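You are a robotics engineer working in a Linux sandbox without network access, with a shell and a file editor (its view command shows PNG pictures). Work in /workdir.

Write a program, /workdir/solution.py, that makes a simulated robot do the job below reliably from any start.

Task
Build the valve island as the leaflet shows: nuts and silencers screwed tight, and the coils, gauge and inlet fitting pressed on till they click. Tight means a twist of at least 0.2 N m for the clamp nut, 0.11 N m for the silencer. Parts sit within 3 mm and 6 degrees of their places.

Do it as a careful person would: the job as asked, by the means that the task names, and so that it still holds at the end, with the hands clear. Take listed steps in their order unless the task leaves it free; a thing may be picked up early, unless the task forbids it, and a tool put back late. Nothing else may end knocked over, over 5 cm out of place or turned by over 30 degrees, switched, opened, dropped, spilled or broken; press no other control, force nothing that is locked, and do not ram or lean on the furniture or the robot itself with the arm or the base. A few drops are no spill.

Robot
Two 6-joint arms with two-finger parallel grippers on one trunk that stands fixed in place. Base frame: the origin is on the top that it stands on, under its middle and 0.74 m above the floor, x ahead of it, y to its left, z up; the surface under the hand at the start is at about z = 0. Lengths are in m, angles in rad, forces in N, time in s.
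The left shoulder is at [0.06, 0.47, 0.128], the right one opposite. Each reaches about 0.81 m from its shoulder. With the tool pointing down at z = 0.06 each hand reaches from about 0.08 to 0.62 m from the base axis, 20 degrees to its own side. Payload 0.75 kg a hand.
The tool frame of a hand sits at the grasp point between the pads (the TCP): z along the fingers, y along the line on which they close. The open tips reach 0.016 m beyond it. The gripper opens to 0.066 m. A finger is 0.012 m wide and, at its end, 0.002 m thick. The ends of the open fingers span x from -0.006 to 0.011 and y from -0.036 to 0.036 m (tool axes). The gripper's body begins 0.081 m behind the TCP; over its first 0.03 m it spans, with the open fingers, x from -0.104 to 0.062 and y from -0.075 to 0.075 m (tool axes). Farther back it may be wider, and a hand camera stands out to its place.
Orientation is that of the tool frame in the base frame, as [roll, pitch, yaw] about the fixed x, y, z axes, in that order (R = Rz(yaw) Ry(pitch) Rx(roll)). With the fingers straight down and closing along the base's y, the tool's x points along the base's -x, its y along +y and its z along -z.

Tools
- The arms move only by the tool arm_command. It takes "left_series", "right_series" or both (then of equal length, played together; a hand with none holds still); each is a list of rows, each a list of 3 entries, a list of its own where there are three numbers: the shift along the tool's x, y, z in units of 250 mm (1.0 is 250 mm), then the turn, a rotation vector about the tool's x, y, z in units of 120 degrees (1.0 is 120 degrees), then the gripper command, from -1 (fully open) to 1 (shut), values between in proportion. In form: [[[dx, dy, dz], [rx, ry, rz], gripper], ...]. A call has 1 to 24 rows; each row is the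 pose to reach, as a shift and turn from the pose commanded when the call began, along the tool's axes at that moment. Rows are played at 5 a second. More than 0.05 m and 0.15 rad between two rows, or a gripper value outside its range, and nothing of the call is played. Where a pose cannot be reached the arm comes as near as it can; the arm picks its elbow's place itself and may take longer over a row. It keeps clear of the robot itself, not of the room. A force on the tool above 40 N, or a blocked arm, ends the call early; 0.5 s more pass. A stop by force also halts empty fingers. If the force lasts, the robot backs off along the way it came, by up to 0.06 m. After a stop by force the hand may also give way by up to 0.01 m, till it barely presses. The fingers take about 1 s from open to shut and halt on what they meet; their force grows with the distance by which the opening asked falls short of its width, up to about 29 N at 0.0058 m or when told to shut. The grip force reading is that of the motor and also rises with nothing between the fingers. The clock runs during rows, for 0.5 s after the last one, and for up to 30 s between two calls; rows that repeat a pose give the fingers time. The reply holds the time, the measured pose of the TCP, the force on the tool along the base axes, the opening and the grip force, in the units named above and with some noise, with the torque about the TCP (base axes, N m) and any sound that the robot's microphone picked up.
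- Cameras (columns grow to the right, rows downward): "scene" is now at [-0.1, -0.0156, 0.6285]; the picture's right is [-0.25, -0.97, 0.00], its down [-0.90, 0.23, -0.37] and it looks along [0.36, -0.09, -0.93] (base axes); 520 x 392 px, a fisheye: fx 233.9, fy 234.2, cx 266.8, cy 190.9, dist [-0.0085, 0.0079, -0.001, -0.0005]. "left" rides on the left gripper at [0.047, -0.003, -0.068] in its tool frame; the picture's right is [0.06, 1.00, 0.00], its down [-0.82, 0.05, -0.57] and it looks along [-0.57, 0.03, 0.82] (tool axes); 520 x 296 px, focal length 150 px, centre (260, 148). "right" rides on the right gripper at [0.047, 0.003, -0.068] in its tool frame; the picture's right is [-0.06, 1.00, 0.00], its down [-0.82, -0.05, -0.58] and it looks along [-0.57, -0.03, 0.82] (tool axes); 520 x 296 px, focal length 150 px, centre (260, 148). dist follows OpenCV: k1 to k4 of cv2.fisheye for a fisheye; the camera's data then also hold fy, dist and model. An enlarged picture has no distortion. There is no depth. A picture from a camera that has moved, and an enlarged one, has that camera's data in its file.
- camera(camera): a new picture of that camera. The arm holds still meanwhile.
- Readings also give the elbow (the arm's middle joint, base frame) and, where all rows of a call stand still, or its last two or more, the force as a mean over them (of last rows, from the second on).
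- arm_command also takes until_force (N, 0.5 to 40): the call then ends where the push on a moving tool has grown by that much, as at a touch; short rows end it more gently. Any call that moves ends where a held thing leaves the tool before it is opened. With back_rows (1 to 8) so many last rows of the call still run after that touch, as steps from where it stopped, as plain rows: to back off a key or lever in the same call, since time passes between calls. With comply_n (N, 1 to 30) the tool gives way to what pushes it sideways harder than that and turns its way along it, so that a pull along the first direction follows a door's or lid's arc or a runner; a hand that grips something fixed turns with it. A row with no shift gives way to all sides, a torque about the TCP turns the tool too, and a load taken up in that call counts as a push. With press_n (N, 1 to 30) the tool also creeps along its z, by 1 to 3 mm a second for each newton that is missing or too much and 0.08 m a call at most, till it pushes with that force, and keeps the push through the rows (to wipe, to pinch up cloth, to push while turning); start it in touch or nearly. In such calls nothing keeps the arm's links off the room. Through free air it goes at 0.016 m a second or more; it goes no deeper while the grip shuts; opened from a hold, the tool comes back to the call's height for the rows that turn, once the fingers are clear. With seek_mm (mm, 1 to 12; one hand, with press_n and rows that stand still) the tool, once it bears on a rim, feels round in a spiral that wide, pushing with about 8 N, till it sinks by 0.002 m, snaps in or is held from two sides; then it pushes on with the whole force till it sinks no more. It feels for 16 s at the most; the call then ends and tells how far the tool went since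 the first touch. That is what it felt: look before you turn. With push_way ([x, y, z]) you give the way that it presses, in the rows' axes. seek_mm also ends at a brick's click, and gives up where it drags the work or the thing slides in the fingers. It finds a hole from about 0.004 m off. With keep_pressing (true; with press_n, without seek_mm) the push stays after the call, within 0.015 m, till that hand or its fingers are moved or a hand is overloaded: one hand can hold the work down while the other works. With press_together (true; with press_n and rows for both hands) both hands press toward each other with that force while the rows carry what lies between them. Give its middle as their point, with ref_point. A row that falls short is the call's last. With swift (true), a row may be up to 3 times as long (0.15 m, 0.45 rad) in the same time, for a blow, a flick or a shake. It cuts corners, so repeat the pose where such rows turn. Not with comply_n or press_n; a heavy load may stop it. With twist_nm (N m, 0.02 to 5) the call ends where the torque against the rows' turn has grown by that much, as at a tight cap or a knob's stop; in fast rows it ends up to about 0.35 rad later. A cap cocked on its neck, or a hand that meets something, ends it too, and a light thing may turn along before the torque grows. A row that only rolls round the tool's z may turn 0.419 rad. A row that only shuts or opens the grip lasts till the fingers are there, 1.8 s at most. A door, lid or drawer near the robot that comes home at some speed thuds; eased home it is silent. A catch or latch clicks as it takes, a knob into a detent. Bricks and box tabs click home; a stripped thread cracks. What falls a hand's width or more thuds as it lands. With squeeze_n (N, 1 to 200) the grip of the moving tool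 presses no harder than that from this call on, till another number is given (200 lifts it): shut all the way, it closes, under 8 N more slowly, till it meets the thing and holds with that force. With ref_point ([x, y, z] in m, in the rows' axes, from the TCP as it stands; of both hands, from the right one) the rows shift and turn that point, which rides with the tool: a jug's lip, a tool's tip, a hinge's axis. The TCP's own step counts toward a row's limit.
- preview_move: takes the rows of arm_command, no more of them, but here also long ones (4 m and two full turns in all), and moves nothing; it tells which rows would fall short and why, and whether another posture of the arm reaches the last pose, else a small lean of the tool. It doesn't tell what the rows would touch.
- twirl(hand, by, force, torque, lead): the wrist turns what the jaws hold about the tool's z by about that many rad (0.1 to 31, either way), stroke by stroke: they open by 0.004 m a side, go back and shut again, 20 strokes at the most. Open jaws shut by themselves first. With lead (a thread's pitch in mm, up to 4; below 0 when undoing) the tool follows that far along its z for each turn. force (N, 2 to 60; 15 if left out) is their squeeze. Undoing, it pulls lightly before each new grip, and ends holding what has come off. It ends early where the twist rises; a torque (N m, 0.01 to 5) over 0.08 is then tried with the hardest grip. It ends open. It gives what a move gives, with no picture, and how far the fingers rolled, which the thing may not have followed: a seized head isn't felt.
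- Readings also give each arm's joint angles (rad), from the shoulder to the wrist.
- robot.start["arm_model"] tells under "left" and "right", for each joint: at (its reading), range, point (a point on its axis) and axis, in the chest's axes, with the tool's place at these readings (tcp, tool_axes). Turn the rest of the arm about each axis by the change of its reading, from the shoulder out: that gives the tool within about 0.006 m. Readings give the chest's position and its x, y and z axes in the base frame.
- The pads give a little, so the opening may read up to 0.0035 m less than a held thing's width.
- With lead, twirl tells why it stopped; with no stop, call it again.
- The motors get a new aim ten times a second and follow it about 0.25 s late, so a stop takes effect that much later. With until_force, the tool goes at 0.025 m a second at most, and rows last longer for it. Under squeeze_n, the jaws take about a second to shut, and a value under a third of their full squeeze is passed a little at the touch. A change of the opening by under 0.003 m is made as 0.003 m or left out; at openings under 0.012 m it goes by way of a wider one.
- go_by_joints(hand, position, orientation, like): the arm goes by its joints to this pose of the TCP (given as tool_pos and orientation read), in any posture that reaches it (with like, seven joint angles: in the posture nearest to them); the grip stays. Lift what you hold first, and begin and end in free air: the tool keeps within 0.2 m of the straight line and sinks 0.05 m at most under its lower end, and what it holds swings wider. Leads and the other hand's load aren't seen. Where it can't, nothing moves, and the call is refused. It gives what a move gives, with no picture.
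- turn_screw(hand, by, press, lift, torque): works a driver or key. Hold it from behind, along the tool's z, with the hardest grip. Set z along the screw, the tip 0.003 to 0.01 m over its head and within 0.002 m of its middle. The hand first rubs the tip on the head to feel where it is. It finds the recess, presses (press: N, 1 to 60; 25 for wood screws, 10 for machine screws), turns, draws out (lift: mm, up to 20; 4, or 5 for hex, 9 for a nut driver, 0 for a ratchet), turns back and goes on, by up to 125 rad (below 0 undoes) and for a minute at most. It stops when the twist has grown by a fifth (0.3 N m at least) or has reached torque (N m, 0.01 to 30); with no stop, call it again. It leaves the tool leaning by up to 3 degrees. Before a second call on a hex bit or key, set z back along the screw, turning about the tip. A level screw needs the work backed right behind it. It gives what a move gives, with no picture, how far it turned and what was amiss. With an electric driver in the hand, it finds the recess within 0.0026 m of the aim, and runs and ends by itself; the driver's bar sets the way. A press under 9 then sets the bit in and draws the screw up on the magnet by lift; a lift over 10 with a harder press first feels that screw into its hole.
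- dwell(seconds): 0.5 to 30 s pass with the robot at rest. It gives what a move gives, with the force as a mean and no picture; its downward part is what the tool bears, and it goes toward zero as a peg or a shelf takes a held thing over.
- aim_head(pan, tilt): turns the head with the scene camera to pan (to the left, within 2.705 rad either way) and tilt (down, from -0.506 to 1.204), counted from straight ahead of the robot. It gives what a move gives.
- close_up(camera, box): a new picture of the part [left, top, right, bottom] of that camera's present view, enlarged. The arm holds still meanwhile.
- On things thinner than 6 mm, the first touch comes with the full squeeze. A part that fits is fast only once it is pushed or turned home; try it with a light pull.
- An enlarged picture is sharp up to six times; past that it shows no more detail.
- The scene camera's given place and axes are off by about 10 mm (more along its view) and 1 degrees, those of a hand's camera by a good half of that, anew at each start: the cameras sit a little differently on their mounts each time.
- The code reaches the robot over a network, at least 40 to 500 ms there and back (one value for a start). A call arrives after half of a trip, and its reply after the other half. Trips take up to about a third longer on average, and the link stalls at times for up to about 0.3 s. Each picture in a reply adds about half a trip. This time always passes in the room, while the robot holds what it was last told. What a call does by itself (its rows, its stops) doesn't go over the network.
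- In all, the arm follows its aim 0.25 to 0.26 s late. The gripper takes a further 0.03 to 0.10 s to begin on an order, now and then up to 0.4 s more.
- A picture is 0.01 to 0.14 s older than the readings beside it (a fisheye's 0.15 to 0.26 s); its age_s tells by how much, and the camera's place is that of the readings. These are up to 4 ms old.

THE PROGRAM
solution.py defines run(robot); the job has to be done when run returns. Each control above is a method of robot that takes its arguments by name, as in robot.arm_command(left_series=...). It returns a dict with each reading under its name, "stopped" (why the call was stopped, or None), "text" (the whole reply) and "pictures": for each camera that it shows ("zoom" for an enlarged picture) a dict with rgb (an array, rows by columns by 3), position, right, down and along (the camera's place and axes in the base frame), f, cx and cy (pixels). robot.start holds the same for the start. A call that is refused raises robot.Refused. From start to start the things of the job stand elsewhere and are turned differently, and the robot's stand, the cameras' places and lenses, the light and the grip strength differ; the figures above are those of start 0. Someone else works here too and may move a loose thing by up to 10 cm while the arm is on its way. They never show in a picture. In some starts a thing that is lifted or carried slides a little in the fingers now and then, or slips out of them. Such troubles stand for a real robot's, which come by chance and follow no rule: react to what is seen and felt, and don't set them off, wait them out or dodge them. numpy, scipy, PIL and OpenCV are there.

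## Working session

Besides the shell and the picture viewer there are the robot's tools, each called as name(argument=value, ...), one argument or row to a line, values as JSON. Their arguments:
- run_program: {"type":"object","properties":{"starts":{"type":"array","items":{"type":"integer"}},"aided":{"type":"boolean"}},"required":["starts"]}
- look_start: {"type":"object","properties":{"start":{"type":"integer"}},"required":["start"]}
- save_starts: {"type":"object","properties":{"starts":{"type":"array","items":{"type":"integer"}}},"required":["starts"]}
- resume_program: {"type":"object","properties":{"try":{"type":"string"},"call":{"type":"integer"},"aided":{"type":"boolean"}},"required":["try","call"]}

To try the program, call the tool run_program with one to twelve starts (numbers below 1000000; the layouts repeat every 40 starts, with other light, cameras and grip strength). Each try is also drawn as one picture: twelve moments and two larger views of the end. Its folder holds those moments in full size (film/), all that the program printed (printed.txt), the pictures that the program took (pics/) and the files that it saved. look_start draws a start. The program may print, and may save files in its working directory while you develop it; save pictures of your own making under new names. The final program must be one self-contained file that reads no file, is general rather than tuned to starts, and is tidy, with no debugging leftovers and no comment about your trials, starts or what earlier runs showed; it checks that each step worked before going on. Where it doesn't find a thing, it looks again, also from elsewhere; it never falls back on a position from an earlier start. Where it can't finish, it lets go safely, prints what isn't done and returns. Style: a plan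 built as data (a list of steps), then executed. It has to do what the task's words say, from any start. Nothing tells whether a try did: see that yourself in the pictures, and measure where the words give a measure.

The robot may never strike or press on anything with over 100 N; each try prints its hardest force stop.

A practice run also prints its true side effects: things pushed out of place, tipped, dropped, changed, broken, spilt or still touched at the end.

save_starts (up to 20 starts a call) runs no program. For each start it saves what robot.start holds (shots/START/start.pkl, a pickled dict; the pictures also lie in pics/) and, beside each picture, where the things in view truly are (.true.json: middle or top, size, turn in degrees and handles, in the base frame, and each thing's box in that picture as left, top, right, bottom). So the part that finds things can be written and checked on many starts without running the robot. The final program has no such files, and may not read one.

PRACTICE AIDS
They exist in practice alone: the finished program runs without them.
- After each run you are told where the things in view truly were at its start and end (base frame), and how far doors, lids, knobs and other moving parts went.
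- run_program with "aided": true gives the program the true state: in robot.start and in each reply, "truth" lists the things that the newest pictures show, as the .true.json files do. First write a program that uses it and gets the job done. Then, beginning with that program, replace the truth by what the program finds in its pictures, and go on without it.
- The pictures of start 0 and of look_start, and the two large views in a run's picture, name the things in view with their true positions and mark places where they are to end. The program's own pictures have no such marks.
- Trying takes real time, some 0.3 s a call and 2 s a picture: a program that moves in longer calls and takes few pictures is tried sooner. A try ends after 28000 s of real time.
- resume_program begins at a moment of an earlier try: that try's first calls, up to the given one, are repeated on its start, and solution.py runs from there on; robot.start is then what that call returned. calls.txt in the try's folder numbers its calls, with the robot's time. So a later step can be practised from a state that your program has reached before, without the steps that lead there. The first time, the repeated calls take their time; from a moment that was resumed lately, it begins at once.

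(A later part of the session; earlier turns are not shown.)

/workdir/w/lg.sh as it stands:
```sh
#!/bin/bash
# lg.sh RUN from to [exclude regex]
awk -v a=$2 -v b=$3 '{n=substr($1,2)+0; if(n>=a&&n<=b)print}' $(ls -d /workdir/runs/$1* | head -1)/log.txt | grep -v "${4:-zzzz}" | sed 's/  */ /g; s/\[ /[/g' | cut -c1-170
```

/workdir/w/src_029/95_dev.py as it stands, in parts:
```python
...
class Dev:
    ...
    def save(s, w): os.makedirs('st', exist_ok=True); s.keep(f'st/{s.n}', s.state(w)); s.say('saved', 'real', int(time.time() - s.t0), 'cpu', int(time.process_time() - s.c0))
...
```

run_program(
  starts=[24,25,27,28,30,21],
  aided=true,
)

```text
start 24: the program ran to its end; ended at 642 s after 368 calls; force stops 0; side effects: none; picture: runs/030_start24/film.png
truly, at the start (base frame, m): clamp bar middle [0.452, 0.038, 0.005], turned -91.0 degrees; seal plate middle [0.28, 0.337, 0.017], turned -90.0 degrees; blue valve middle [0.501, 0.316, 0.028], turned -94.0 degrees; seal plate middle [0.28, 0.289, 0.017], turned -90.0 degrees; red valve middle [0.536, 0.193, 0.028], turned 140.0 degrees; seal plate middle [0.28, 0.241, 0.017], turned -90.0 degrees; blue valve middle [0.1, -0.025, 0.028], turned -131.0 degrees; seal plate middle [0.28, 0.193, 0.017], turned -90.0 degrees; silver valve middle [0.413, 0.371, 0.028], turned -169.0 degrees; solenoid coil middle [0.306, -0.521, 0.013], turned -123.0 degrees; solenoid coil middle [0.237, -0.182, 0.013], turned 109.0 degrees; solenoid coil middle [0.16, -0.131, 0.013], turned 30.0 degrees; solenoid coil middle [0.408, -0.281, 0.013], turned 173.0 degrees; clamp nut middle [0.252, -0.103, 0.008], turned -163.0 degrees; clamp nut middle [0.401, 0.074, 0.008], turned -169.0 degrees; silencer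 middle [0.378, -0.181, 0.009], turned -14.0 degrees
truly, at the end (base frame, m): clamp bar middle [0.449, 0.038, 0.005], turned -91.0 degrees; seal plate middle [0.28, 0.337, 0.017], turned -90.0 degrees; blue valve middle [0.501, 0.316, 0.028], turned -94.0 degrees; seal plate middle [0.28, 0.289, 0.017], turned -90.0 degrees; red valve middle [0.536, 0.193, 0.028], turned 140.0 degrees; seal plate middle [0.28, 0.241, 0.017], turned -90.0 degrees; blue valve middle [0.1, -0.025, 0.028], turned -131.0 degrees; seal plate middle [0.28, 0.193, 0.017], turned -90.0 degrees; silver valve middle [0.413, 0.371, 0.028], turned -169.0 degrees; solenoid coil middle [0.306, -0.521, 0.013], turned -123.0 degrees; solenoid coil middle [0.237, -0.182, 0.013], turned 109.0 degrees; solenoid coil middle [0.16, -0.131, 0.013], turned 30.0 degrees; solenoid coil middle [0.408, -0.281, 0.013], turned 173.0 degrees; clamp nut middle [0.252, -0.103, 0.008], turned -163.0 degrees; clamp nut middle [0.401, 0.074, 0.008], turned -169.0 degrees; silencer middle [0.378, -0.181, 0.009], turned -14.0 degrees

start 25: the program ran to its end; ended at 550 s after 345 calls; force stops 0; side effects: none; picture: runs/030_start25/film.png
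truly, at the start (base frame, m): clamp bar middle [0.175, -0.017, 0.005], turned 86.0 degrees; seal plate middle [0.28, 0.287, 0.017], turned -90.0 degrees; blue valve middle [0.539, 0.232, 0.028], turned -42.0 degrees; seal plate middle [0.28, 0.239, 0.017], turned -90.0 degrees; red valve middle [0.365, -0.116, 0.028], turned 143.0 degrees; seal plate middle [0.28, 0.191, 0.017], turned -90.0 degrees; blue valve middle [0.312, 0.394, 0.028], turned -70.0 degrees; seal plate middle [0.28, 0.143, 0.017], turned -90.0 degrees; silver valve middle [0.443, 0.254, 0.028], turned -145.0 degrees; solenoid coil middle [0.444, -0.181, 0.013], turned -89.0 degrees; solenoid coil middle [0.472, -0.095, 0.013], turned 2.0 degrees; solenoid coil middle [0.552, -0.472, 0.013], turned -56.0 degrees; solenoid coil middle [0.396, -0.313, 0.013], turned -123.0 degrees; clamp nut middle [0.39, 0.004, 0.008], turned -23.0 degrees; clamp nut middle [0.417, 0.107, 0.008], turned -9.0 degrees; silencer middle [0.449, -0.417, 0.009], turned 10.0 degrees
truly, at the end (base frame, m): clamp bar middle [0.173, -0.018, 0.005], turned 86.0 degrees; seal plate middle [0.28, 0.287, 0.017], turned -90.0 degrees; blue valve middle [0.539, 0.232, 0.028], turned -42.0 degrees; seal plate middle [0.28, 0.239, 0.017], turned -90.0 degrees; red valve middle [0.365, -0.116, 0.028], turned 143.0 degrees; seal plate middle [0.28, 0.191, 0.017], turned -90.0 degrees; blue valve middle [0.312, 0.394, 0.028], turned -70.0 degrees; seal plate middle [0.28, 0.143, 0.017], turned -90.0 degrees; silver valve middle [0.443, 0.254, 0.028], turned -145.0 degrees; solenoid coil middle [0.444, -0.181, 0.013], turned -89.0 degrees; solenoid coil middle [0.472, -0.095, 0.013], turned 2.0 degrees; solenoid coil middle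 [0.552, -0.472, 0.013], turned -56.0 degrees; solenoid coil middle [0.396, -0.313, 0.013], turned -123.0 degrees; clamp nut middle [0.39, 0.004, 0.008], turned -23.0 degrees; clamp nut middle [0.417, 0.107, 0.008], turned -9.0 degrees; silencer middle [0.449, -0.417, 0.009], turned 10.0 degrees

start 27: the program ran to its end; ended at 746 s after 408 calls; force stops 0; side effects: none; picture: runs/030_start27/film.png
truly, at the start (base frame, m): clamp bar middle [0.49, -0.203, 0.005], turned -108.0 degrees; seal plate middle [0.28, 0.287, 0.017], turned -90.0 degrees; blue valve middle [0.122, 0.114, 0.028], turned 43.0 degrees; seal plate middle [0.28, 0.239, 0.017], turned -90.0 degrees; red valve middle [0.384, -0.221, 0.028], turned 154.0 degrees; seal plate middle [0.28, 0.191, 0.017], turned -90.0 degrees; blue valve middle [0.363, 0.261, 0.028], turned 91.0 degrees; seal plate middle [0.28, 0.143, 0.017], turned -90.0 degrees; silver valve middle [0.408, 0.338, 0.028], turned -149.0 degrees; solenoid coil middle [0.433, -0.355, 0.013], turned 7.0 degrees; solenoid coil middle [0.174, -0.522, 0.013], turned -163.0 degrees; solenoid coil middle [0.233, -0.041, 0.013], turned 71.0 degrees; solenoid coil middle [0.414, -0.45, 0.013], turned -116.0 degrees; clamp nut middle [0.561, 0.106, 0.008], turned -135.0 degrees; clamp nut middle [0.182, -0.055, 0.008], turned 79.0 degrees; silencer middle [0.423, -0.056, 0.009], turned -85.0 degrees
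truly, at the end (base frame, m): clamp bar middle [0.09, -0.15, 0.005], turned -60.0 degrees; seal plate middle [0.28, 0.287, 0.017], turned -90.0 degrees; blue valve middle [0.122, 0.114, 0.028], turned 43.0 degrees; seal plate middle [0.28, 0.239, 0.017], turned -90.0 degrees; red valve middle [0.384, -0.221, 0.028], turned 154.0 degrees; seal plate middle [0.28, 0.191, 0.017], turned -90.0 degrees; blue valve middle [0.363, 0.261, 0.028], turned 91.0 degrees; seal plate middle [0.28, 0.143, 0.017], turned -90.0 degrees; silver valve middle [0.408, 0.338, 0.028], turned -149.0 degrees; solenoid coil middle [0.433, -0.355, 0.013], turned 7.0 degrees; solenoid coil middle [0.174, -0.522, 0.013], turned -163.0 degrees; solenoid coil middle [0.233, -0.041, 0.013], turned 71.0 degrees; solenoid coil middle [0.414, -0.45, 0.013], turned -116.0 degrees; clamp nut middle [0.182, -0.055, 0.008], turned 79.0 degrees; silencer middle [0.423, -0.056, 0.009], turned -85.0 degrees; silencer middle [0.357, -0.112, 0.009], turned 143.0 degrees

start 28: the program ran to its end; ended at 818 s after 389 calls; force stops 0; side effects: none; picture: runs/030_start28/film.png
truly, at the start (base frame, m): clamp bar middle [0.438, 0.007, 0.005], turned -18.0 degrees; seal plate middle [0.28, 0.387, 0.017], turned -90.0 degrees; blue valve middle [0.508, 0.293, 0.028], turned -7.0 degrees; seal plate middle [0.28, 0.339, 0.017], turned -90.0 degrees; red valve middle [0.367, 0.214, 0.028], turned -169.0 degrees; seal plate middle [0.28, 0.291, 0.017], turned -90.0 degrees; blue valve middle [0.389, 0.346, 0.028], turned -13.0 degrees; seal plate middle [0.28, 0.243, 0.017], turned -90.0 degrees; silver valve middle [0.41, 0.446, 0.028], turned -119.0 degrees; solenoid coil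 middle [0.226, -0.429, 0.013], turned 38.0 degrees; solenoid coil middle [0.228, -0.122, 0.013], turned -24.0 degrees; solenoid coil middle [0.463, -0.389, 0.013], turned 81.0 degrees; solenoid coil middle [0.517, -0.213, 0.013], turned 176.0 degrees; clamp nut middle [0.361, -0.08, 0.008], turned -160.0 degrees; clamp nut middle [0.457, -0.121, 0.008], turned -159.0 degrees; silencer middle [0.459, -0.186, 0.009], turned 91.0 degrees
truly, at the end (base frame, m): clamp bar middle [0.438, 0.006, 0.005], turned -18.0 degrees; seal plate middle [0.28, 0.387, 0.017], turned -90.0 degrees; blue valve middle [0.508, 0.293, 0.028], turned -7.0 degrees; seal plate middle [0.28, 0.339, 0.017], turned -90.0 degrees; red valve middle [0.367, 0.214, 0.028], turned -169.0 degrees; seal plate middle [0.28, 0.291, 0.017], turned -90.0 degrees; blue valve middle [0.389, 0.346, 0.028], turned -13.0 degrees; seal plate middle [0.28, 0.243, 0.017], turned -90.0 degrees; silver valve middle [0.41, 0.446, 0.028], turned -119.0 degrees; solenoid coil middle [0.226, -0.429, 0.013], turned 38.0 degrees; solenoid coil middle [0.228, -0.122, 0.013], turned -24.0 degrees; solenoid coil middle [0.463, -0.389, 0.013], turned 81.0 degrees; solenoid coil middle [0.517, -0.213, 0.013], turned 176.0 degrees; clamp nut middle [0.361, -0.08, 0.008], turned -160.0 degrees; clamp nut middle [0.457, -0.121, 0.008], turned -159.0 degrees; silencer middle [0.459, -0.186, 0.009], turned 91.0 degrees

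start 30: the program ran to its end; ended at 563 s after 358 calls; force stops 0; side effects: none; picture: runs/030_start30/film.png
truly, at the start (base frame, m): clamp bar middle [0.227, 0.045, 0.005], turned 90.0 degrees; seal plate middle [0.28, 0.287, 0.017], turned -90.0 degrees; blue valve middle [0.398, 0.343, 0.028], turned 107.0 degrees; seal plate middle [0.28, 0.239, 0.017], turned -90.0 degrees; red valve middle [0.466, 0.256, 0.028], turned -43.0 degrees; seal plate middle [0.28, 0.191, 0.017], turned -90.0 degrees; blue valve middle [0.477, 0.096, 0.028], turned 66.0 degrees; seal plate middle [0.28, 0.143, 0.017], turned -90.0 degrees; silver valve middle [0.438, 0.15, 0.028], turned 87.0 degrees; solenoid coil middle [0.245, -0.105, 0.013], turned 45.0 degrees; solenoid coil middle [0.423, -0.136, 0.013], turned -105.0 degrees; solenoid coil middle [0.409, -0.219, 0.013], turned -178.0 degrees; solenoid coil middle [0.487, -0.418, 0.013], turned -9.0 degrees; clamp nut middle [0.394, 0.218, 0.008], turned 57.0 degrees; clamp nut middle [0.43, 0.028, 0.008], turned -179.0 degrees; silencer middle [0.365, -0.162, 0.009], turned 87.0 degrees
truly, at the end (base frame, m): clamp bar middle [0.229, 0.044, 0.005], turned 90.0 degrees; seal plate middle [0.28, 0.287, 0.017], turned -90.0 degrees; blue valve middle [0.398, 0.343, 0.028], turned 107.0 degrees; seal plate middle [0.28, 0.239, 0.017], turned -90.0 degrees; red valve middle [0.466, 0.256, 0.028], turned -43.0 degrees; seal plate middle [0.28, 0.191, 0.017], turned -90.0 degrees; blue valve middle [0.477, 0.096, 0.028], turned 66.0 degrees; seal plate middle [0.28, 0.143, 0.017], turned -90.0 degrees; silver valve middle [0.438, 0.15, 0.028], turned 87.0 degrees; solenoid coil middle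 [0.245, -0.105, 0.013], turned 45.0 degrees; solenoid coil middle [0.423, -0.136, 0.013], turned -105.0 degrees; solenoid coil middle [0.409, -0.219, 0.013], turned -178.0 degrees; solenoid coil middle [0.487, -0.418, 0.013], turned -9.0 degrees; clamp nut middle [0.394, 0.218, 0.008], turned 57.0 degrees; clamp nut middle [0.43, 0.028, 0.008], turned -179.0 degrees; silencer middle [0.365, -0.162, 0.009], turned 87.0 degrees

start 21: the program ran to its end; ended at 520 s after 294 calls; force stops 0; side effects: none; picture: runs/030_start21/film.png
truly, at the start (base frame, m): clamp bar middle [0.5, 0.199, 0.005], turned 95.0 degrees; seal plate middle [0.28, 0.337, 0.017], turned -90.0 degrees; blue valve middle [0.464, -0.068, 0.028], turned 91.0 degrees; seal plate middle [0.28, 0.289, 0.017], turned -90.0 degrees; red valve middle [0.325, 0.42, 0.028], turned -83.0 degrees; seal plate middle [0.28, 0.241, 0.017], turned -90.0 degrees; blue valve middle [0.134, 0.248, 0.028], turned 130.0 degrees; seal plate middle [0.28, 0.193, 0.017], turned -90.0 degrees; silver valve middle [0.429, 0.085, 0.028], turned -137.0 degrees; solenoid coil middle [0.361, -0.06, 0.013], turned -102.0 degrees; solenoid coil middle [0.419, -0.241, 0.013], turned -60.0 degrees; solenoid coil middle [0.44, -0.169, 0.013], turned 102.0 degrees; solenoid coil middle [0.43, -0.506, 0.013], turned -142.0 degrees; clamp nut middle [0.494, 0.025, 0.008], turned -55.0 degrees; clamp nut middle [0.38, 0.015, 0.008], turned -162.0 degrees; silencer middle [0.515, -0.247, 0.009], turned 0.0 degrees
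truly, at the end (base frame, m): clamp bar middle [0.266, -0.053, 0.053], turned 103.0 degrees; seal plate middle [0.28, 0.337, 0.017], turned -90.0 degrees; blue valve middle [0.464, -0.068, 0.028], turned 91.0 degrees; seal plate middle [0.28, 0.289, 0.017], turned -90.0 degrees; red valve middle [0.325, 0.42, 0.028], turned -83.0 degrees; seal plate middle [0.28, 0.241, 0.017], turned -90.0 degrees; blue valve middle [0.134, 0.248, 0.028], turned 130.0 degrees; seal plate middle [0.28, 0.193, 0.017], turned -90.0 degrees; silver valve middle [0.429, 0.085, 0.028], turned -137.0 degrees; solenoid coil middle [0.361, -0.06, 0.013], turned -102.0 degrees; solenoid coil middle [0.419, -0.241, 0.013], turned -60.0 degrees; solenoid coil middle [0.44, -0.169, 0.013], turned 102.0 degrees; solenoid coil middle [0.43, -0.506, 0.013], turned -142.0 degrees; clamp nut middle [0.494, 0.025, 0.008], turned -55.0 degrees; clamp nut middle [0.38, 0.015, 0.008], turned -162.0 degrees; silencer middle [0.515, -0.247, 0.009], turned 0.0 degrees
the clamp bar is not where it was
```

```bash
cd /workdir; for d in runs/030*; do echo "== $d"; grep -E "TRIAL|ends|OUTCOME|SETBACK|CRASH" $d/log.txt | sed 's/  */ /g; s/\[ /[/g' | awk '/TRIAL/{printf "\n%s t%s:",$1,$4;next} /ends/{printf " (%s %s)",$4,$5;next} /OUTCOME/{printf " => z%s ty%s %s",$6,$8,$NF;next} {printf " %s",substr($0,1,70)}'; echo; done
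```

```text
== runs/030_start21

[65 t0: ([-7.51 -8.69]) => z11.07 ty0.67 t1
[88 t1: ([-2.88 -3.47]) => z15.69 ty0.9 t1
[117 t2: ([-1.44 0.18]) ([-4.13 -1.62]) ([-4.57 -2.83]) => z16.57 ty2.25 t1
[154 t3: ([-2.18 -5.21]) => z16.35 ty2.08 t1
[183 t4: ([-1.54 -4.55]) ([-3.45 -4.75]) => z14.63 ty1.85 t1
[220 t5: ([-3.58 -4.67]) => z15.25 ty0.07 t1 [236 416s] SETBACK the left arm was stopped: stopped in row 5 (left ha [256 440s] SETBACK no hand could take the clamp bar where it lay [259 453s] SETBACK no hand could take the clamp bar where it lay [265 470s] SETBACK the clamp bar is not where it was [285 496s] SETBACK no hand could take the clamp bar where it lay [291 507s] SETBACK the clamp bar is not where it was
== runs/030_start24

[63 t0: ([-7.62 -6.35]) => z14.75 ty0.03 t1
[88 t1: ([-6.41 -5.86]) => z11.95 ty-0.34 t1
[108 t2: ([2.08 -2.4) ([-3.24 -3.29]) => z15.95 ty0.49 t0
[137 t3: ([-7.74 -5.73]) => z10.45 ty-0.35 t1
[160 t4: ([-1.46 -0.1) ([0.9 0.09]) ([-2.72 -4.63]) => z13.37 ty1.33 t1
[189 t5: ([-0.79 0.3) ([-2.28 -2.84]) => z19.72 ty1.3 t1
[212 t6: ([-4.57 -6.77]) => z10.39 ty0.52 t1
[235 t7: ([-1.49 0.69]) ([-1.27 0.49]) ([-0.77 0.4) ([0.61 0.37]) => z ty none
[264 t8: ([-4.34 -5.65]) => z13.67 ty0.91 t1
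[289 t9: ([0.77 -2.82]) ([1.07 -1.9) ([1.22 -0.81]) ([-1.64 -1.31]) => z ty none
[316 t10: ([6.98 0.28]) ([0.07 -1.52]) ([-1.96 -2.67]) ([-0.76 -2.61]) => z ty none
[348 t11: ([-4.01 -5.07]) => z12.21 ty0.43 t2
== runs/030_start25

[61 t0: ([-2.18 -2.56]) => z12.82 ty-0.22 t1
[86 t1: ([-3.88 -5.3) => z13.95 ty1.15 t1
[109 t2: ([-2.02 -3.36]) => z13.24 ty-0.11 t1
[129 t3: ([-4.84 -5.75]) => z12.68 ty0.33 t1
[150 t4: ([-4.83 -5.49]) => z12.51 ty-0.11 t0
[174 t5: ([7.53 1.38]) ([3.8 0.9]) ([3.99 0.93]) ([2.17 0.74]) => z ty none
[201 t6: ([-1.04 -3.53]) ([-3.76 -4.56]) => z13.73 ty0.72 t1
[225 t7: ([-3.54 -2.81]) => z15.52 ty1.11 t1
[246 t8: ([-0.81 -3.05]) ([-2.34 -7.28]) => z12.87 ty2.11 t0
[276 t9: ([-2.76 -4.85]) => z15. ty1.65 t0
[295 t10: ([-1.71 -3.6) ([-5.2 -5.55]) => z13.6 ty0.93 t1
[318 t11: ([1.6 0.33]) ([2.89 0.54]) ([3.25 1.03]) ([2.05 0.89]) => z ty none
== runs/030_start27

[63 t0: ([-7.1 -4.19]) => z12.43 ty-1.65 t2
[86 t1: ([0.92 0.39]) ([-7.42 -6.87]) => z10.79 ty-0.05 t1
[110 t2: ([1.36 1.05]) ([-6.14 -7.76]) => z12.56 ty0.26 t0
[133 t3: ([14.46 2.22]) ([16.59 2.07]) ([12.83 1.26]) ([7.6 -0.01]) => z ty none
[165 t4: ([-3.92 -4.47]) => z12.98 ty0.31 t1
[184 t5: ([2.27 0.97]) ([2.71 0.86]) ([2.36 0.87]) ([-5.94 -6.16]) => z12.58 ty0.14 t1
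[217 t6: ([2.43 0.88]) ([0.46 0.8) ([0.45 0.92]) ([0.37 0.68]) => z ty none
[248 t7: ([-3.11 -3.79]) => z13.45 ty-0.02 t0
[296 t9: ([-11.95 6.76]) ([-12.95 3.02]) ([-13.27 6.36]) ([-0.56 -13.18]) => z ty none
[337 t10: ([-14.44 4.73]) ([5.7 -9.32]) ([-6.2 -2.48]) => z19.25 ty4.33 t18
[378 t11: ([-22.31 5.74]) ([-19.19 6.23]) ([-17.03 4.01]) ([12.89 -13.97]) => z ty none
== runs/030_start28

[63 t0: ([-4.04 -3.86]) => z11.28 ty0.06 t1
[88 t1: ([-2.13 -0.44]) ([-7.54 -6.63]) => z12.68 ty-0.18 t2
[115 t2: ([-6.62 -6.03]) => z13.24 ty-0.11 t1
[140 t3: ([-2.25 -0.14]) ([-2.85 -0.85]) ([-9.21 -8.03]) => z11.42 ty-0.25 t1
[166 t4: ([-4.29 -4.72]) => z11.38 ty0.15 t1
[189 t5: ([-0.51 -4.05]) ([-1.14 -6.58]) ([-7.57 -7.05]) => z11.82 ty-0.31 t1
[220 t6: ([-2.32 -2.91]) => z13.25 ty-0. t1
[245 t7: ([-4.41 -4.31]) => z12.31 ty-0.43 t1
[270 t8: ([-1.24 -1.54]) ([-0.18 -3.1) ([-6.74 -6.02]) => z12.48 ty-0.32 t1
[301 t9: ([-1.32 -0.14]) ([-0.23 -1.83]) ([-0.8 -2.13]) ([-7.15 -5.82]) => z12.49 ty-0.73 t1
[334 t10: ([-2.1 -4.07]) => z17.64 ty2.21 t3
[358 t11: ([-1.78 -0.14]) ([-2.06 -0.45]) ([-1.93 -0.21]) ([-2.07 -6.21]) => z18.66 ty1.59 t2
== runs/030_start30

[65 t0: ([-7.12 -7.21]) => z11.16 ty-0.45 t1
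[89 t1: ([-4.37 -3.96]) => z13.5 ty0.11 t1
[109 t2: ([-2.8 -5.24]) => z13.38 ty0.29 t2
[131 t3: ([-4.4 -3.85]) => z12.46 ty-0.51 t1
[153 t4: ([-4.41 -4.2) => z13.38 ty-0.31 t1
[174 t5: ([-4.47 -4.24]) => z12.41 ty-0.09 t1
[197 t6: ([-5.11 -5.14]) => z13.09 ty-0.01 t0
[220 t7: ([-1.74 1.2) ([-4.58 -4.62]) => z13.43 ty-0.13 t1
[247 t8: ([-6.79 -6.23]) => z11.54 ty-0.18 t1
[269 t9: ([1.92 1.24]) ([2.84 1.33]) ([1.8 0.68]) ([-3.98 -7.33]) => z14.47 ty0.97 t1
[301 t10: ([1.76 1.11]) ([-4.66 -6.91]) => z12.03 ty0.7 t1
[329 t11: ([2.1 1.03]) ([2.1 0.94]) ([1.51 0.98]) ([-6.03 -6.91]) => z12.41 ty-0.03 t0
```

```bash
cd /workdir; w/lg.sh 030_start21 117 137 "island\|eyelet" | cut -c1-120;  w/lg.sh 030_start21 220 237 "island\|eyelet" | cut -c1-150; w/lg.sh 030_start27 128 150 "island" | cut -c1-140; w/lg.sh 030_start27 250 305 "island" | cut -c1-140
```

```text
[117 226s] settled 4 [-1.7 2.33 26.03 0.21 0.01 0.19]
[117 226s] TRIAL 2 [0. -0. -0.]
[119 235s] swayed [True True] [-1.64 0.43 21.69 -0.23 0.16 -0.35] [1.2 -9.2 -4.4]
[121 235s] ends [-1.44 0.18] [-2.63 0.69 22.36 0.04 -0.5 -0.18] TRUE [287 -50 91] y90 t3
[123 245s] swayed [True True] [-2.44 1.19 20.89 0.13 0.44 0.05] [2.1 -11.5 -4.8]
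[125 245s] ends [-4.13 -1.62] [-2.32 1.27 20.12 -0.11 -0.78 0.05] TRUE [286 -50 89] y90 t3
[127 256s] swayed [False True] [-2.09 0.6 18.71 0. 0.25 -0.1 ] [3.5 -13.4 -5.1]
[129 256s] ends [-4.57 -2.83] [-3.08 0.74 19.29 0.09 -0.54 -0.14] TRUE [286 -50 87] y90 t3
[130 259s] lowered 2.2 [-2.77 0.6 19.09 0.02 -0.47 -0.29] [4.3 -13.3 -2.8]
[131 260s] lowered 2.23 [-2.64 0.71 16.92 0.1 0.11 -0.33] [4.4 -14.5 -1.4]
[132 262s] lowered 2.99 [-2.54 0.76 15.23 -0.06 0.06 -0.28] [-2.2 -1.3 -1.4]
[134 262s] OUTCOME [-2.62 0.72 16.57 -0.49 2.25 -0.47] TRUE [287 -49 84] y90 t1
[220 388s] settled 4 [-0.53 0.66 27.94 0.14 -0.1 -0.18]
[220 388s] TRIAL 5 [-0.13 0.08 0.15]
[222 398s] swayed [True True] [-1.07 1.16 18.74 0.02 0.05 -0.07] [1.8 -7.3 -5. ]
[224 398s] ends [-3.58 -4.67] [-2.73 1.29 18.88 0.59 0.34 -0.35] TRUE [286 -49 89] y90 t1
[225 400s] lowered 1.09 [-2.59 1.36 17.84 0.71 0.67 -0.27] [5.4 -11.6 -1.9]
[226 402s] lowered 1.88 [-2.65 1.46 16.39 0.63 0.79 -0.36] [-0.7 -2.5 -0.1]
[227 403s] lowered 2.18 [-2.86 1.25 14.4 0.64 0.8 -0.43] [1.7 -5.2 1.3]
[229 403s] OUTCOME [-5.39 1.76 15.25 1.04 0.07 -0.19] TRUE [286 -49 84] y90 t1
[235 412s] held 0.73 [-1.47 -0.8 9.75] [0.41 -11.2 -0.63]
[235 412s] hop clamp bar left cost 10.25 legs 2 slant 38.5 checked 12 [498.29 202.47 0.85 -0.5 0.22 94.92] -> [120. -120. -0. 0. 0. 60.]
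[236 416s] > arm_command {} stopped in row 5 (left hand): the held thing left the tool
[236 416s] SETBACK the left arm was stopped: stopped in row 5 (left hand): the held thing left the tool; the commanded pose is now the measured one
[128 243s] settled 0 [-0.22 0.56 29.57 0.14 0.23 0.11]
[130 243s] eyelet [104. 195. 185. 187. 186. 156. 156. 158. 161.] [2.29 -0.03 -0.51 -0.21 0.64 0.05]
[130 243s] held 0.71 [1.86 0.42 -3.7 ] [-0.13 1.44 0.25]
[131 243s] off [-2.74 1.23 32.61 0.17 1.64 -0.22]
[133 248s] settled 1 [0.32 -0.3 28.36 -0.4 -0.5 -0.1 ]
[133 248s] TRIAL 3 [0.08 0.26 -0.03]
[135 257s] swayed [True True] [3.3 -1.52 28.09 -0.64 -1.43 0.12] [-3.3 -8.8 11. ]
[137 257s] eyelet [182. 184. 186. 184. 187. 155. 160. 158. 176.] [2.71 0.08 -0.68 0.78 0.37 0.03]
[137 257s] held 0.67 [1.24 0.58 -3.39] [-1.44 5.16 0.56]
[137 257s] ends [14.46 2.22] [1.31 -0.47 31.36 0.8 3.81 -0.3 ] TRUE [288 -94 98] y-89 t1
[139 267s] swayed [True True] [4.33 -1.9 31.15 -0.93 -1.9 -0.13] [-4.2 -8.3 12.8]
[141 267s] eyelet [182. 183. 186. 166. 167. 170. 173. 174. 159.] [2.82 -0.03 -0.61 -0.44 -0.01 0.17]
[141 267s] held 0.62 [-0.35 0.24 -0.78] [-0.19 6.37 0.18]
[141 267s] ends [16.59 2.07] [3.98 -1.31 32.36 -0.83 4.53 -0.55] TRUE [289 -91 99] y-89 t3
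[144 280s] swayed [True True] [5.32 -1.64 31.7 -0.87 -2.05 -0.04] [-3.8 -7.3 13. ]
[146 280s] eyelet [196. 197. 200. 201. 173. 176. 176. 179. 174.] [0.17 -0.03 -0.18 -0.21 -0.04 0.03]
[146 280s] held 0.69 [-1.22 -0.29 2.77] [0.28 5.55 -0.24]
[146 280s] ends [12.83 1.26] [7.55 -2.17 30.08 -1.31 3.61 -0.22] TRUE [290 -90 99] y-89 t3
[149 294s] swayed [True True] [4.1 -1.14 29.47 -1.03 -1.83 0.01] [-4.1 -7.1 10.9]
[250 466s] swayed [True True] [1.23 0.58 19.25 -0.29 -0.14 0.16] [-0.1 -0.5 0.1]
[252 466s] eyelet [83. 129. 127. 127. 124. 232. 232. 232. 234. 234. 233. 234. 190.] [-0.37 -0.04 0.04 -0.16 0.27 -0.02]
[252 466s] ends [-3.11 -3.79] [0.48 0.47 19.55 -0.47 0.21 0.12] TRUE [286 -101 95] y-90 t0
[253 468s] lowered 0.19 [0.9 0.46 17.85 -0.65 0.24 0.07] [2. 5. 0.]
[254 469s] lowered 0.59 [1.02 0.83 16.37 -0.55 0.14 -0.05] [-0.5 3. 1.3]
[255 470s] lowered 1.07 [1.23 0.76 14.98 -0.64 0.02 -0.12] [0.1 3.7 1.3]
[256 471s] lowered 1.26 [1.02 1.03 13.28 -0.64 0.02 -0.13] [0.6 3.5 0.4]
[258 471s] eyelet [101. 125. 125. 123. 123. 206. 206. 206. 206. 205. 205. 206. 206.] [-0.31 0.04 0.02 0.19 -0.06 0.01]
[258 471s] OUTCOME [-0.69 1.67 13.45 -0.44 -0.02 -0.16] TRUE [285 -101 88] y-90 t0
[263 478s] eyelet [233. 236. 234. 236. 237. 236. 235. 207. 207.] [1.21 -0.05 -0.04 -0.32 0.08 -0.02]
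[263 478s] held 0.69 [1.81 0.06 -1.18] [0.59 4.67 -0.05]
[264 478s] hop clamp bar right cost 12.29 legs 2 slant 38.37 checked 8 [488.51 -207.2 0.74 -0.71 -0.94 71.38] -> [90. -150. -0. 0. 0. 120.]
[268 485s] eyelet [260. 260. 262. 261. 261. 266. 266. 266. 266.] [1.06 0.04 -0.09 0.23 0.17 0.01]
[268 485s] held 0.62 [-2.04 0.09 1.56] [0.13 0.23 -0. ]
[270 489s] lowered 0.09 [-1.47 0.8 5.55 0.1 0.09 -0.45] [1.3 1.1 0.5]
[271 490s] lowered 0.17 [-0.66 0.69 3.31 0.04 0.27 -0.49] [-1.2 -4.2 -1. ]
[272 492s] lowered 2.18 [0.31 -0.13 3.06 -0.14 0.09 -0.24] [-2.7 -6.1 5.2]
[274 496s] hop clamp bar right cost 0.12 legs 1 slant 0.0 checked 2 [90. -150. -0. 0. 0. 120.] -> [286.04 -101.84 69.96 0. 0. 89.45]
[277 500s] eyelet [79. 95. 95. 228. 228. 228. 132. 132. 133.] [-0.43 0.02 -0.04 0.02 -0.17 0.03]
[277 500s] part clamp bar 0.95 [-0.73 0.81 -0.31] low -0.37
[277 500s] hop clamp bar right cost 0.13 legs 1 slant 0.0 checked 2 [89.26 -149.19 0.06 0.11 0.13 120.01] -> [286.04 -101.84 69.96 0. 0. 89.
[279 505s] at grasp [0.1 0.17 -1.52 -0.03 -0.12 -0.1 ] [0. 0.4 1.2]
[280 506s] at grasp [0.29 0.04 -0.43 -0.03 -0.12 -0.1 ] [-0.4 -0.3 3. ]
[281 508s] gripped 17.5 18.0 33.2
[285 513s] eyelet [71. 93. 94. 177. 177. 138. 140. 151. 151.] [-3.43 0.21 2.89 -0.36 0.61 -0.32]
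[285 513s] held 0.69 [-0.07 0.87 -3.92] [0.27 0.97 0.41]
[286 513s] off [0.74 0.04 43.38 -0.3 1.14 -0.51]
[289 520s] settled 2 [0.08 -0.18 28.79 0.06 -0.37 0.17]
[291 520s] eyelet [77. 101. 162. 162. 163. 155. 142. 145. 178.] [19.39 -0.15 -0.95 -0.17 0.85 -0.12]
[291 520s] held 0.73 [-20.56 0.13 -1.6 ] [0.35 2.83 0.18]
[292 520s] off [19.73 0.13 31.07 -0.3 2.34 0.14]
[296 529s] settled 3 [0.03 0.18 27.85 -0.13 -0.04 0.1 ]
[296 529s] TRIAL 9 [-1.05 -0.31 0.64]
[298 538s] swayed [True True] [1.01 0.95 17.65 -0.08 0.04 0. ] [-2.7 -3.9 -3. ]
[300 538s] eyelet [64. 64. 110. 97. 103. 84. 88. 86. 83. 82. 44. 44. 43.] [0.28 0.08 2.82 0.26 -5.91 0.6 ]
[300 538s] ends [-11.95 6.76] [1.24 1.18 20.43 0.18 -5.83 0.62] TRUE [286 -120 87] y-89 t10
[302 546s] swayed [False True] [-0.78 -0.03 15.47 -0.16 0.32 0.06] [-2.9 -4.1 -2.2]
[304 546s] eyelet [64. 86. 99. 89. 89. 95. 97. 86. 73. 68. 51. 53. 57.] [0.43 0.5 2.55 -0.14 -5.26 0.09]
[304 546s] ends [-12.95 3.02] [-0.44 0.67 18.05 -0.26 -4.98 0.1 ] TRUE [287 -122 84] y-89 t16
```

```bash
cd /workdir; python3 - <<'E'
from PIL import Image
import glob
fs=[]
for s,n in ((27,130),(27,137),(27,291),(21,113),(21,112),(21,111),(21,110),(21,109),(21,235)):
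    L=[f for f in sorted(glob.glob(f'runs/030_start{s}/dbg/*.jpg')) if int(f.split('/')[-1][:4])==n and 'island' not in f]; print(L); fs+=L[:2]
ims=[Image.open(f) for f in fs]; W=Image.new('RGB',(1040,296*((len(ims)+1)//2)))
for k,i in enumerate(ims): W.paste(i,((k%2)*520,(k//2)*296))
W.save('w/a.png')
E
w/lg.sh 030_start21 40 113 "lowered\|settled" | cut -c1-130
```

```text
['runs/030_start27/dbg/0130_059_eyelet.jpg', 'runs/030_start27/dbg/0130_060_held.jpg']
['runs/030_start27/dbg/0137_062_eyelet.jpg', 'runs/030_start27/dbg/0137_063_held.jpg']
['runs/030_start27/dbg/0291_116_eyelet.jpg', 'runs/030_start27/dbg/0291_117_held.jpg']
[]
[]
['runs/030_start21/dbg/0111_046_eyelet.jpg', 'runs/030_start21/dbg/0111_047_held.jpg']
[]
[]
['runs/030_start21/dbg/0235_084_eyelet.jpg', 'runs/030_start21/dbg/0235_085_held.jpg']
[44 116s] eyelet [67. 87. 87. 211. 211. 211. 95. 95. 95.] [0.28 0.25 -1.04 1.23 -0.03 0.01]
[44 116s] part clamp bar 0.96 [-1.41 0.6 -5.63] low -3.81
[44 116s] hop clamp bar left cost 1.06 legs 1 slant 15.0 checked 2 [498.29 202.47 0.85 -0.5 0.22 94.92] -> [286.76 -48.64 69.81 0.
[47 123s] at grasp [0.31 0.39 0.55 -0.22 0.24 -0.31] [1.1 -1. 1.4]
[48 124s] gripped 17.7 18.0 33.0
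[52 130s] eyelet [59. 74. 74. 195. 195. 196. 134. 135. 130.] [-0.28 0.1 -0.25 0.55 -0.15 -0.02]
[52 130s] held 0.79 [-1.84 0.3 2.47] [-0.38 -0.99 -0.02]
[53 130s] island 2 0.9 315.93 [-1.16 -1.18 -0.9 ] [-0.04 0.1 -0.24]
[53 130s] off [3.34 -0.91 39.94 0.32 -1.55 -0.02]
[60 140s] eyelet [61. 73. 73. 195. 194. 194. 133. 117. 116.] [-1.44 -0.08 0.32 -0.2 -0.41 -0.06]
[60 140s] held 0.75 [1.45 -0.06 -0.22] [0.08 -0.37 0.09]
[61 140s] island 2 0.91 290.85 [-1.3 -1.54 -0.7 ] [-0.02 0.18 -0.31]
[61 140s] off [-2.64 1.22 27.64 -0.25 -0.27 -0.23]
[65 148s] TRIAL 0 [0. 0. -0.]
[67 157s] swayed [True True] [1.2 0.93 12.85 0.4 -0.63 0.04] [4.5 -8.3 -2.1]
[69 157s] eyelet [86. 92. 63. 89. 118. 159. 159. 160. 158. 62. 62. 61. 44.] [-0.78 0.43 2.11 0.25 0.98 -0.21]
[69 157s] ends [-7.51 -8.69] [-0.38 1.45 14.9 0.68 0.36 -0.19] TRUE [286 -50 90] y90 t1
[73 162s] eyelet [96. 96. 99. 108. 110. 174. 152. 152. 152. 52. 51. 33. 41.] [-0.58 0.31 1.29 -0.22 0.6 -0.24]
[73 162s] OUTCOME [-0.73 1.37 11.07 0.57 0.67 -0.38] TRUE [286 -50 85] y90 t1
[78 169s] eyelet [63. 77. 77. 173. 173. 173. 133. 140. 124.] [-0.6 -0.14 -2.07 -0.11 -1.56 0.12]
[78 169s] held 0.75 [-2.28 -0.46 2.56] [-0.2 -1.79 -0.67]
[79 169s] island 2 0.84 423.05 [-1.02 -0.94 -0.74] [-0.13 0.1 -0.19]
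[79 169s] off [2.39 -2.43 41.45 0.36 -2.26 1.22]
[84 176s] eyelet [64. 64. 64. 185. 185. 185. 123. 92. 97.] [-2.24 0.08 0.74 0.43 -0.51 0.1 ]
[84 176s] held 0.74 [3.45 0.2 -2.37] [0.1 0.7 0.01]
[85 176s] island 2 0.91 304.27 [-1.23 -1.76 -0.95] [0.08 0.21 -0.26]
[85 176s] off [-1.85 0.16 32.97 -0.27 1.15 -0.05]
[88 183s] TRIAL 1 [0.77 -1.18 -0.54]
[90 192s] swayed [True True] [-0.82 2.13 19.33 0.06 -0.04 -0.07] [2.7 -6.8 -3.6]
[92 192s] eyelet [91. 89. 106. 106. 76. 193. 193. 192. 191. 72. 72. 72. 43.] [0.14 -0.01 0.25 -0.21 0.13 -0.15]
[92 192s] ends [-2.88 -3.47] [-0.91 2.2 19.82 -0.13 0.18 -0.21] TRUE [286 -49 93] y90 t1
[98 199s] eyelet [90. 104. 74. 75. 104. 191. 190. 190. 190. 71. 73. 70. 44.] [0.34 0.11 0.66 0.08 0.68 -0.03]
[98 199s] OUTCOME [0.03 1.46 15.69 -0.06 0.9 -0.78] TRUE [286 -49 88] y90 t1
[103 206s] eyelet [71. 78. 78. 186. 187. 186. 134. 134. 145.] [0.19 -0.08 -1.06 -0.12 -0.49 0.04]
[103 206s] held 0.73 [-1.84 0.01 0.18] [0.03 0.09 -0.21]
[104 206s] island 2 0.88 346.45 [-1.32 -1.18 -0.66] [-0.07 0.02 -0.26]
[104 206s] off [2.82 -2.19 44.75 -0.25 0.12 0.53]
[111 216s] eyelet [67. 69. 69. 187. 187. 187. 125. 92. 108.] [0.84 -0.04 -0.41 -0.02 0.39 -0.14]
[111 216s] held 0.73 [4.2 0.16 -1.98] [0.2 0.31 0.09]
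[112 216s] island 2 0.86 296.21 [-1.46 -1.44 -0.95] [-0.15 0.1 -0.27]
[112 216s] off [-3.64 -0.72 31.3 -0.43 0.09 0.04]
```

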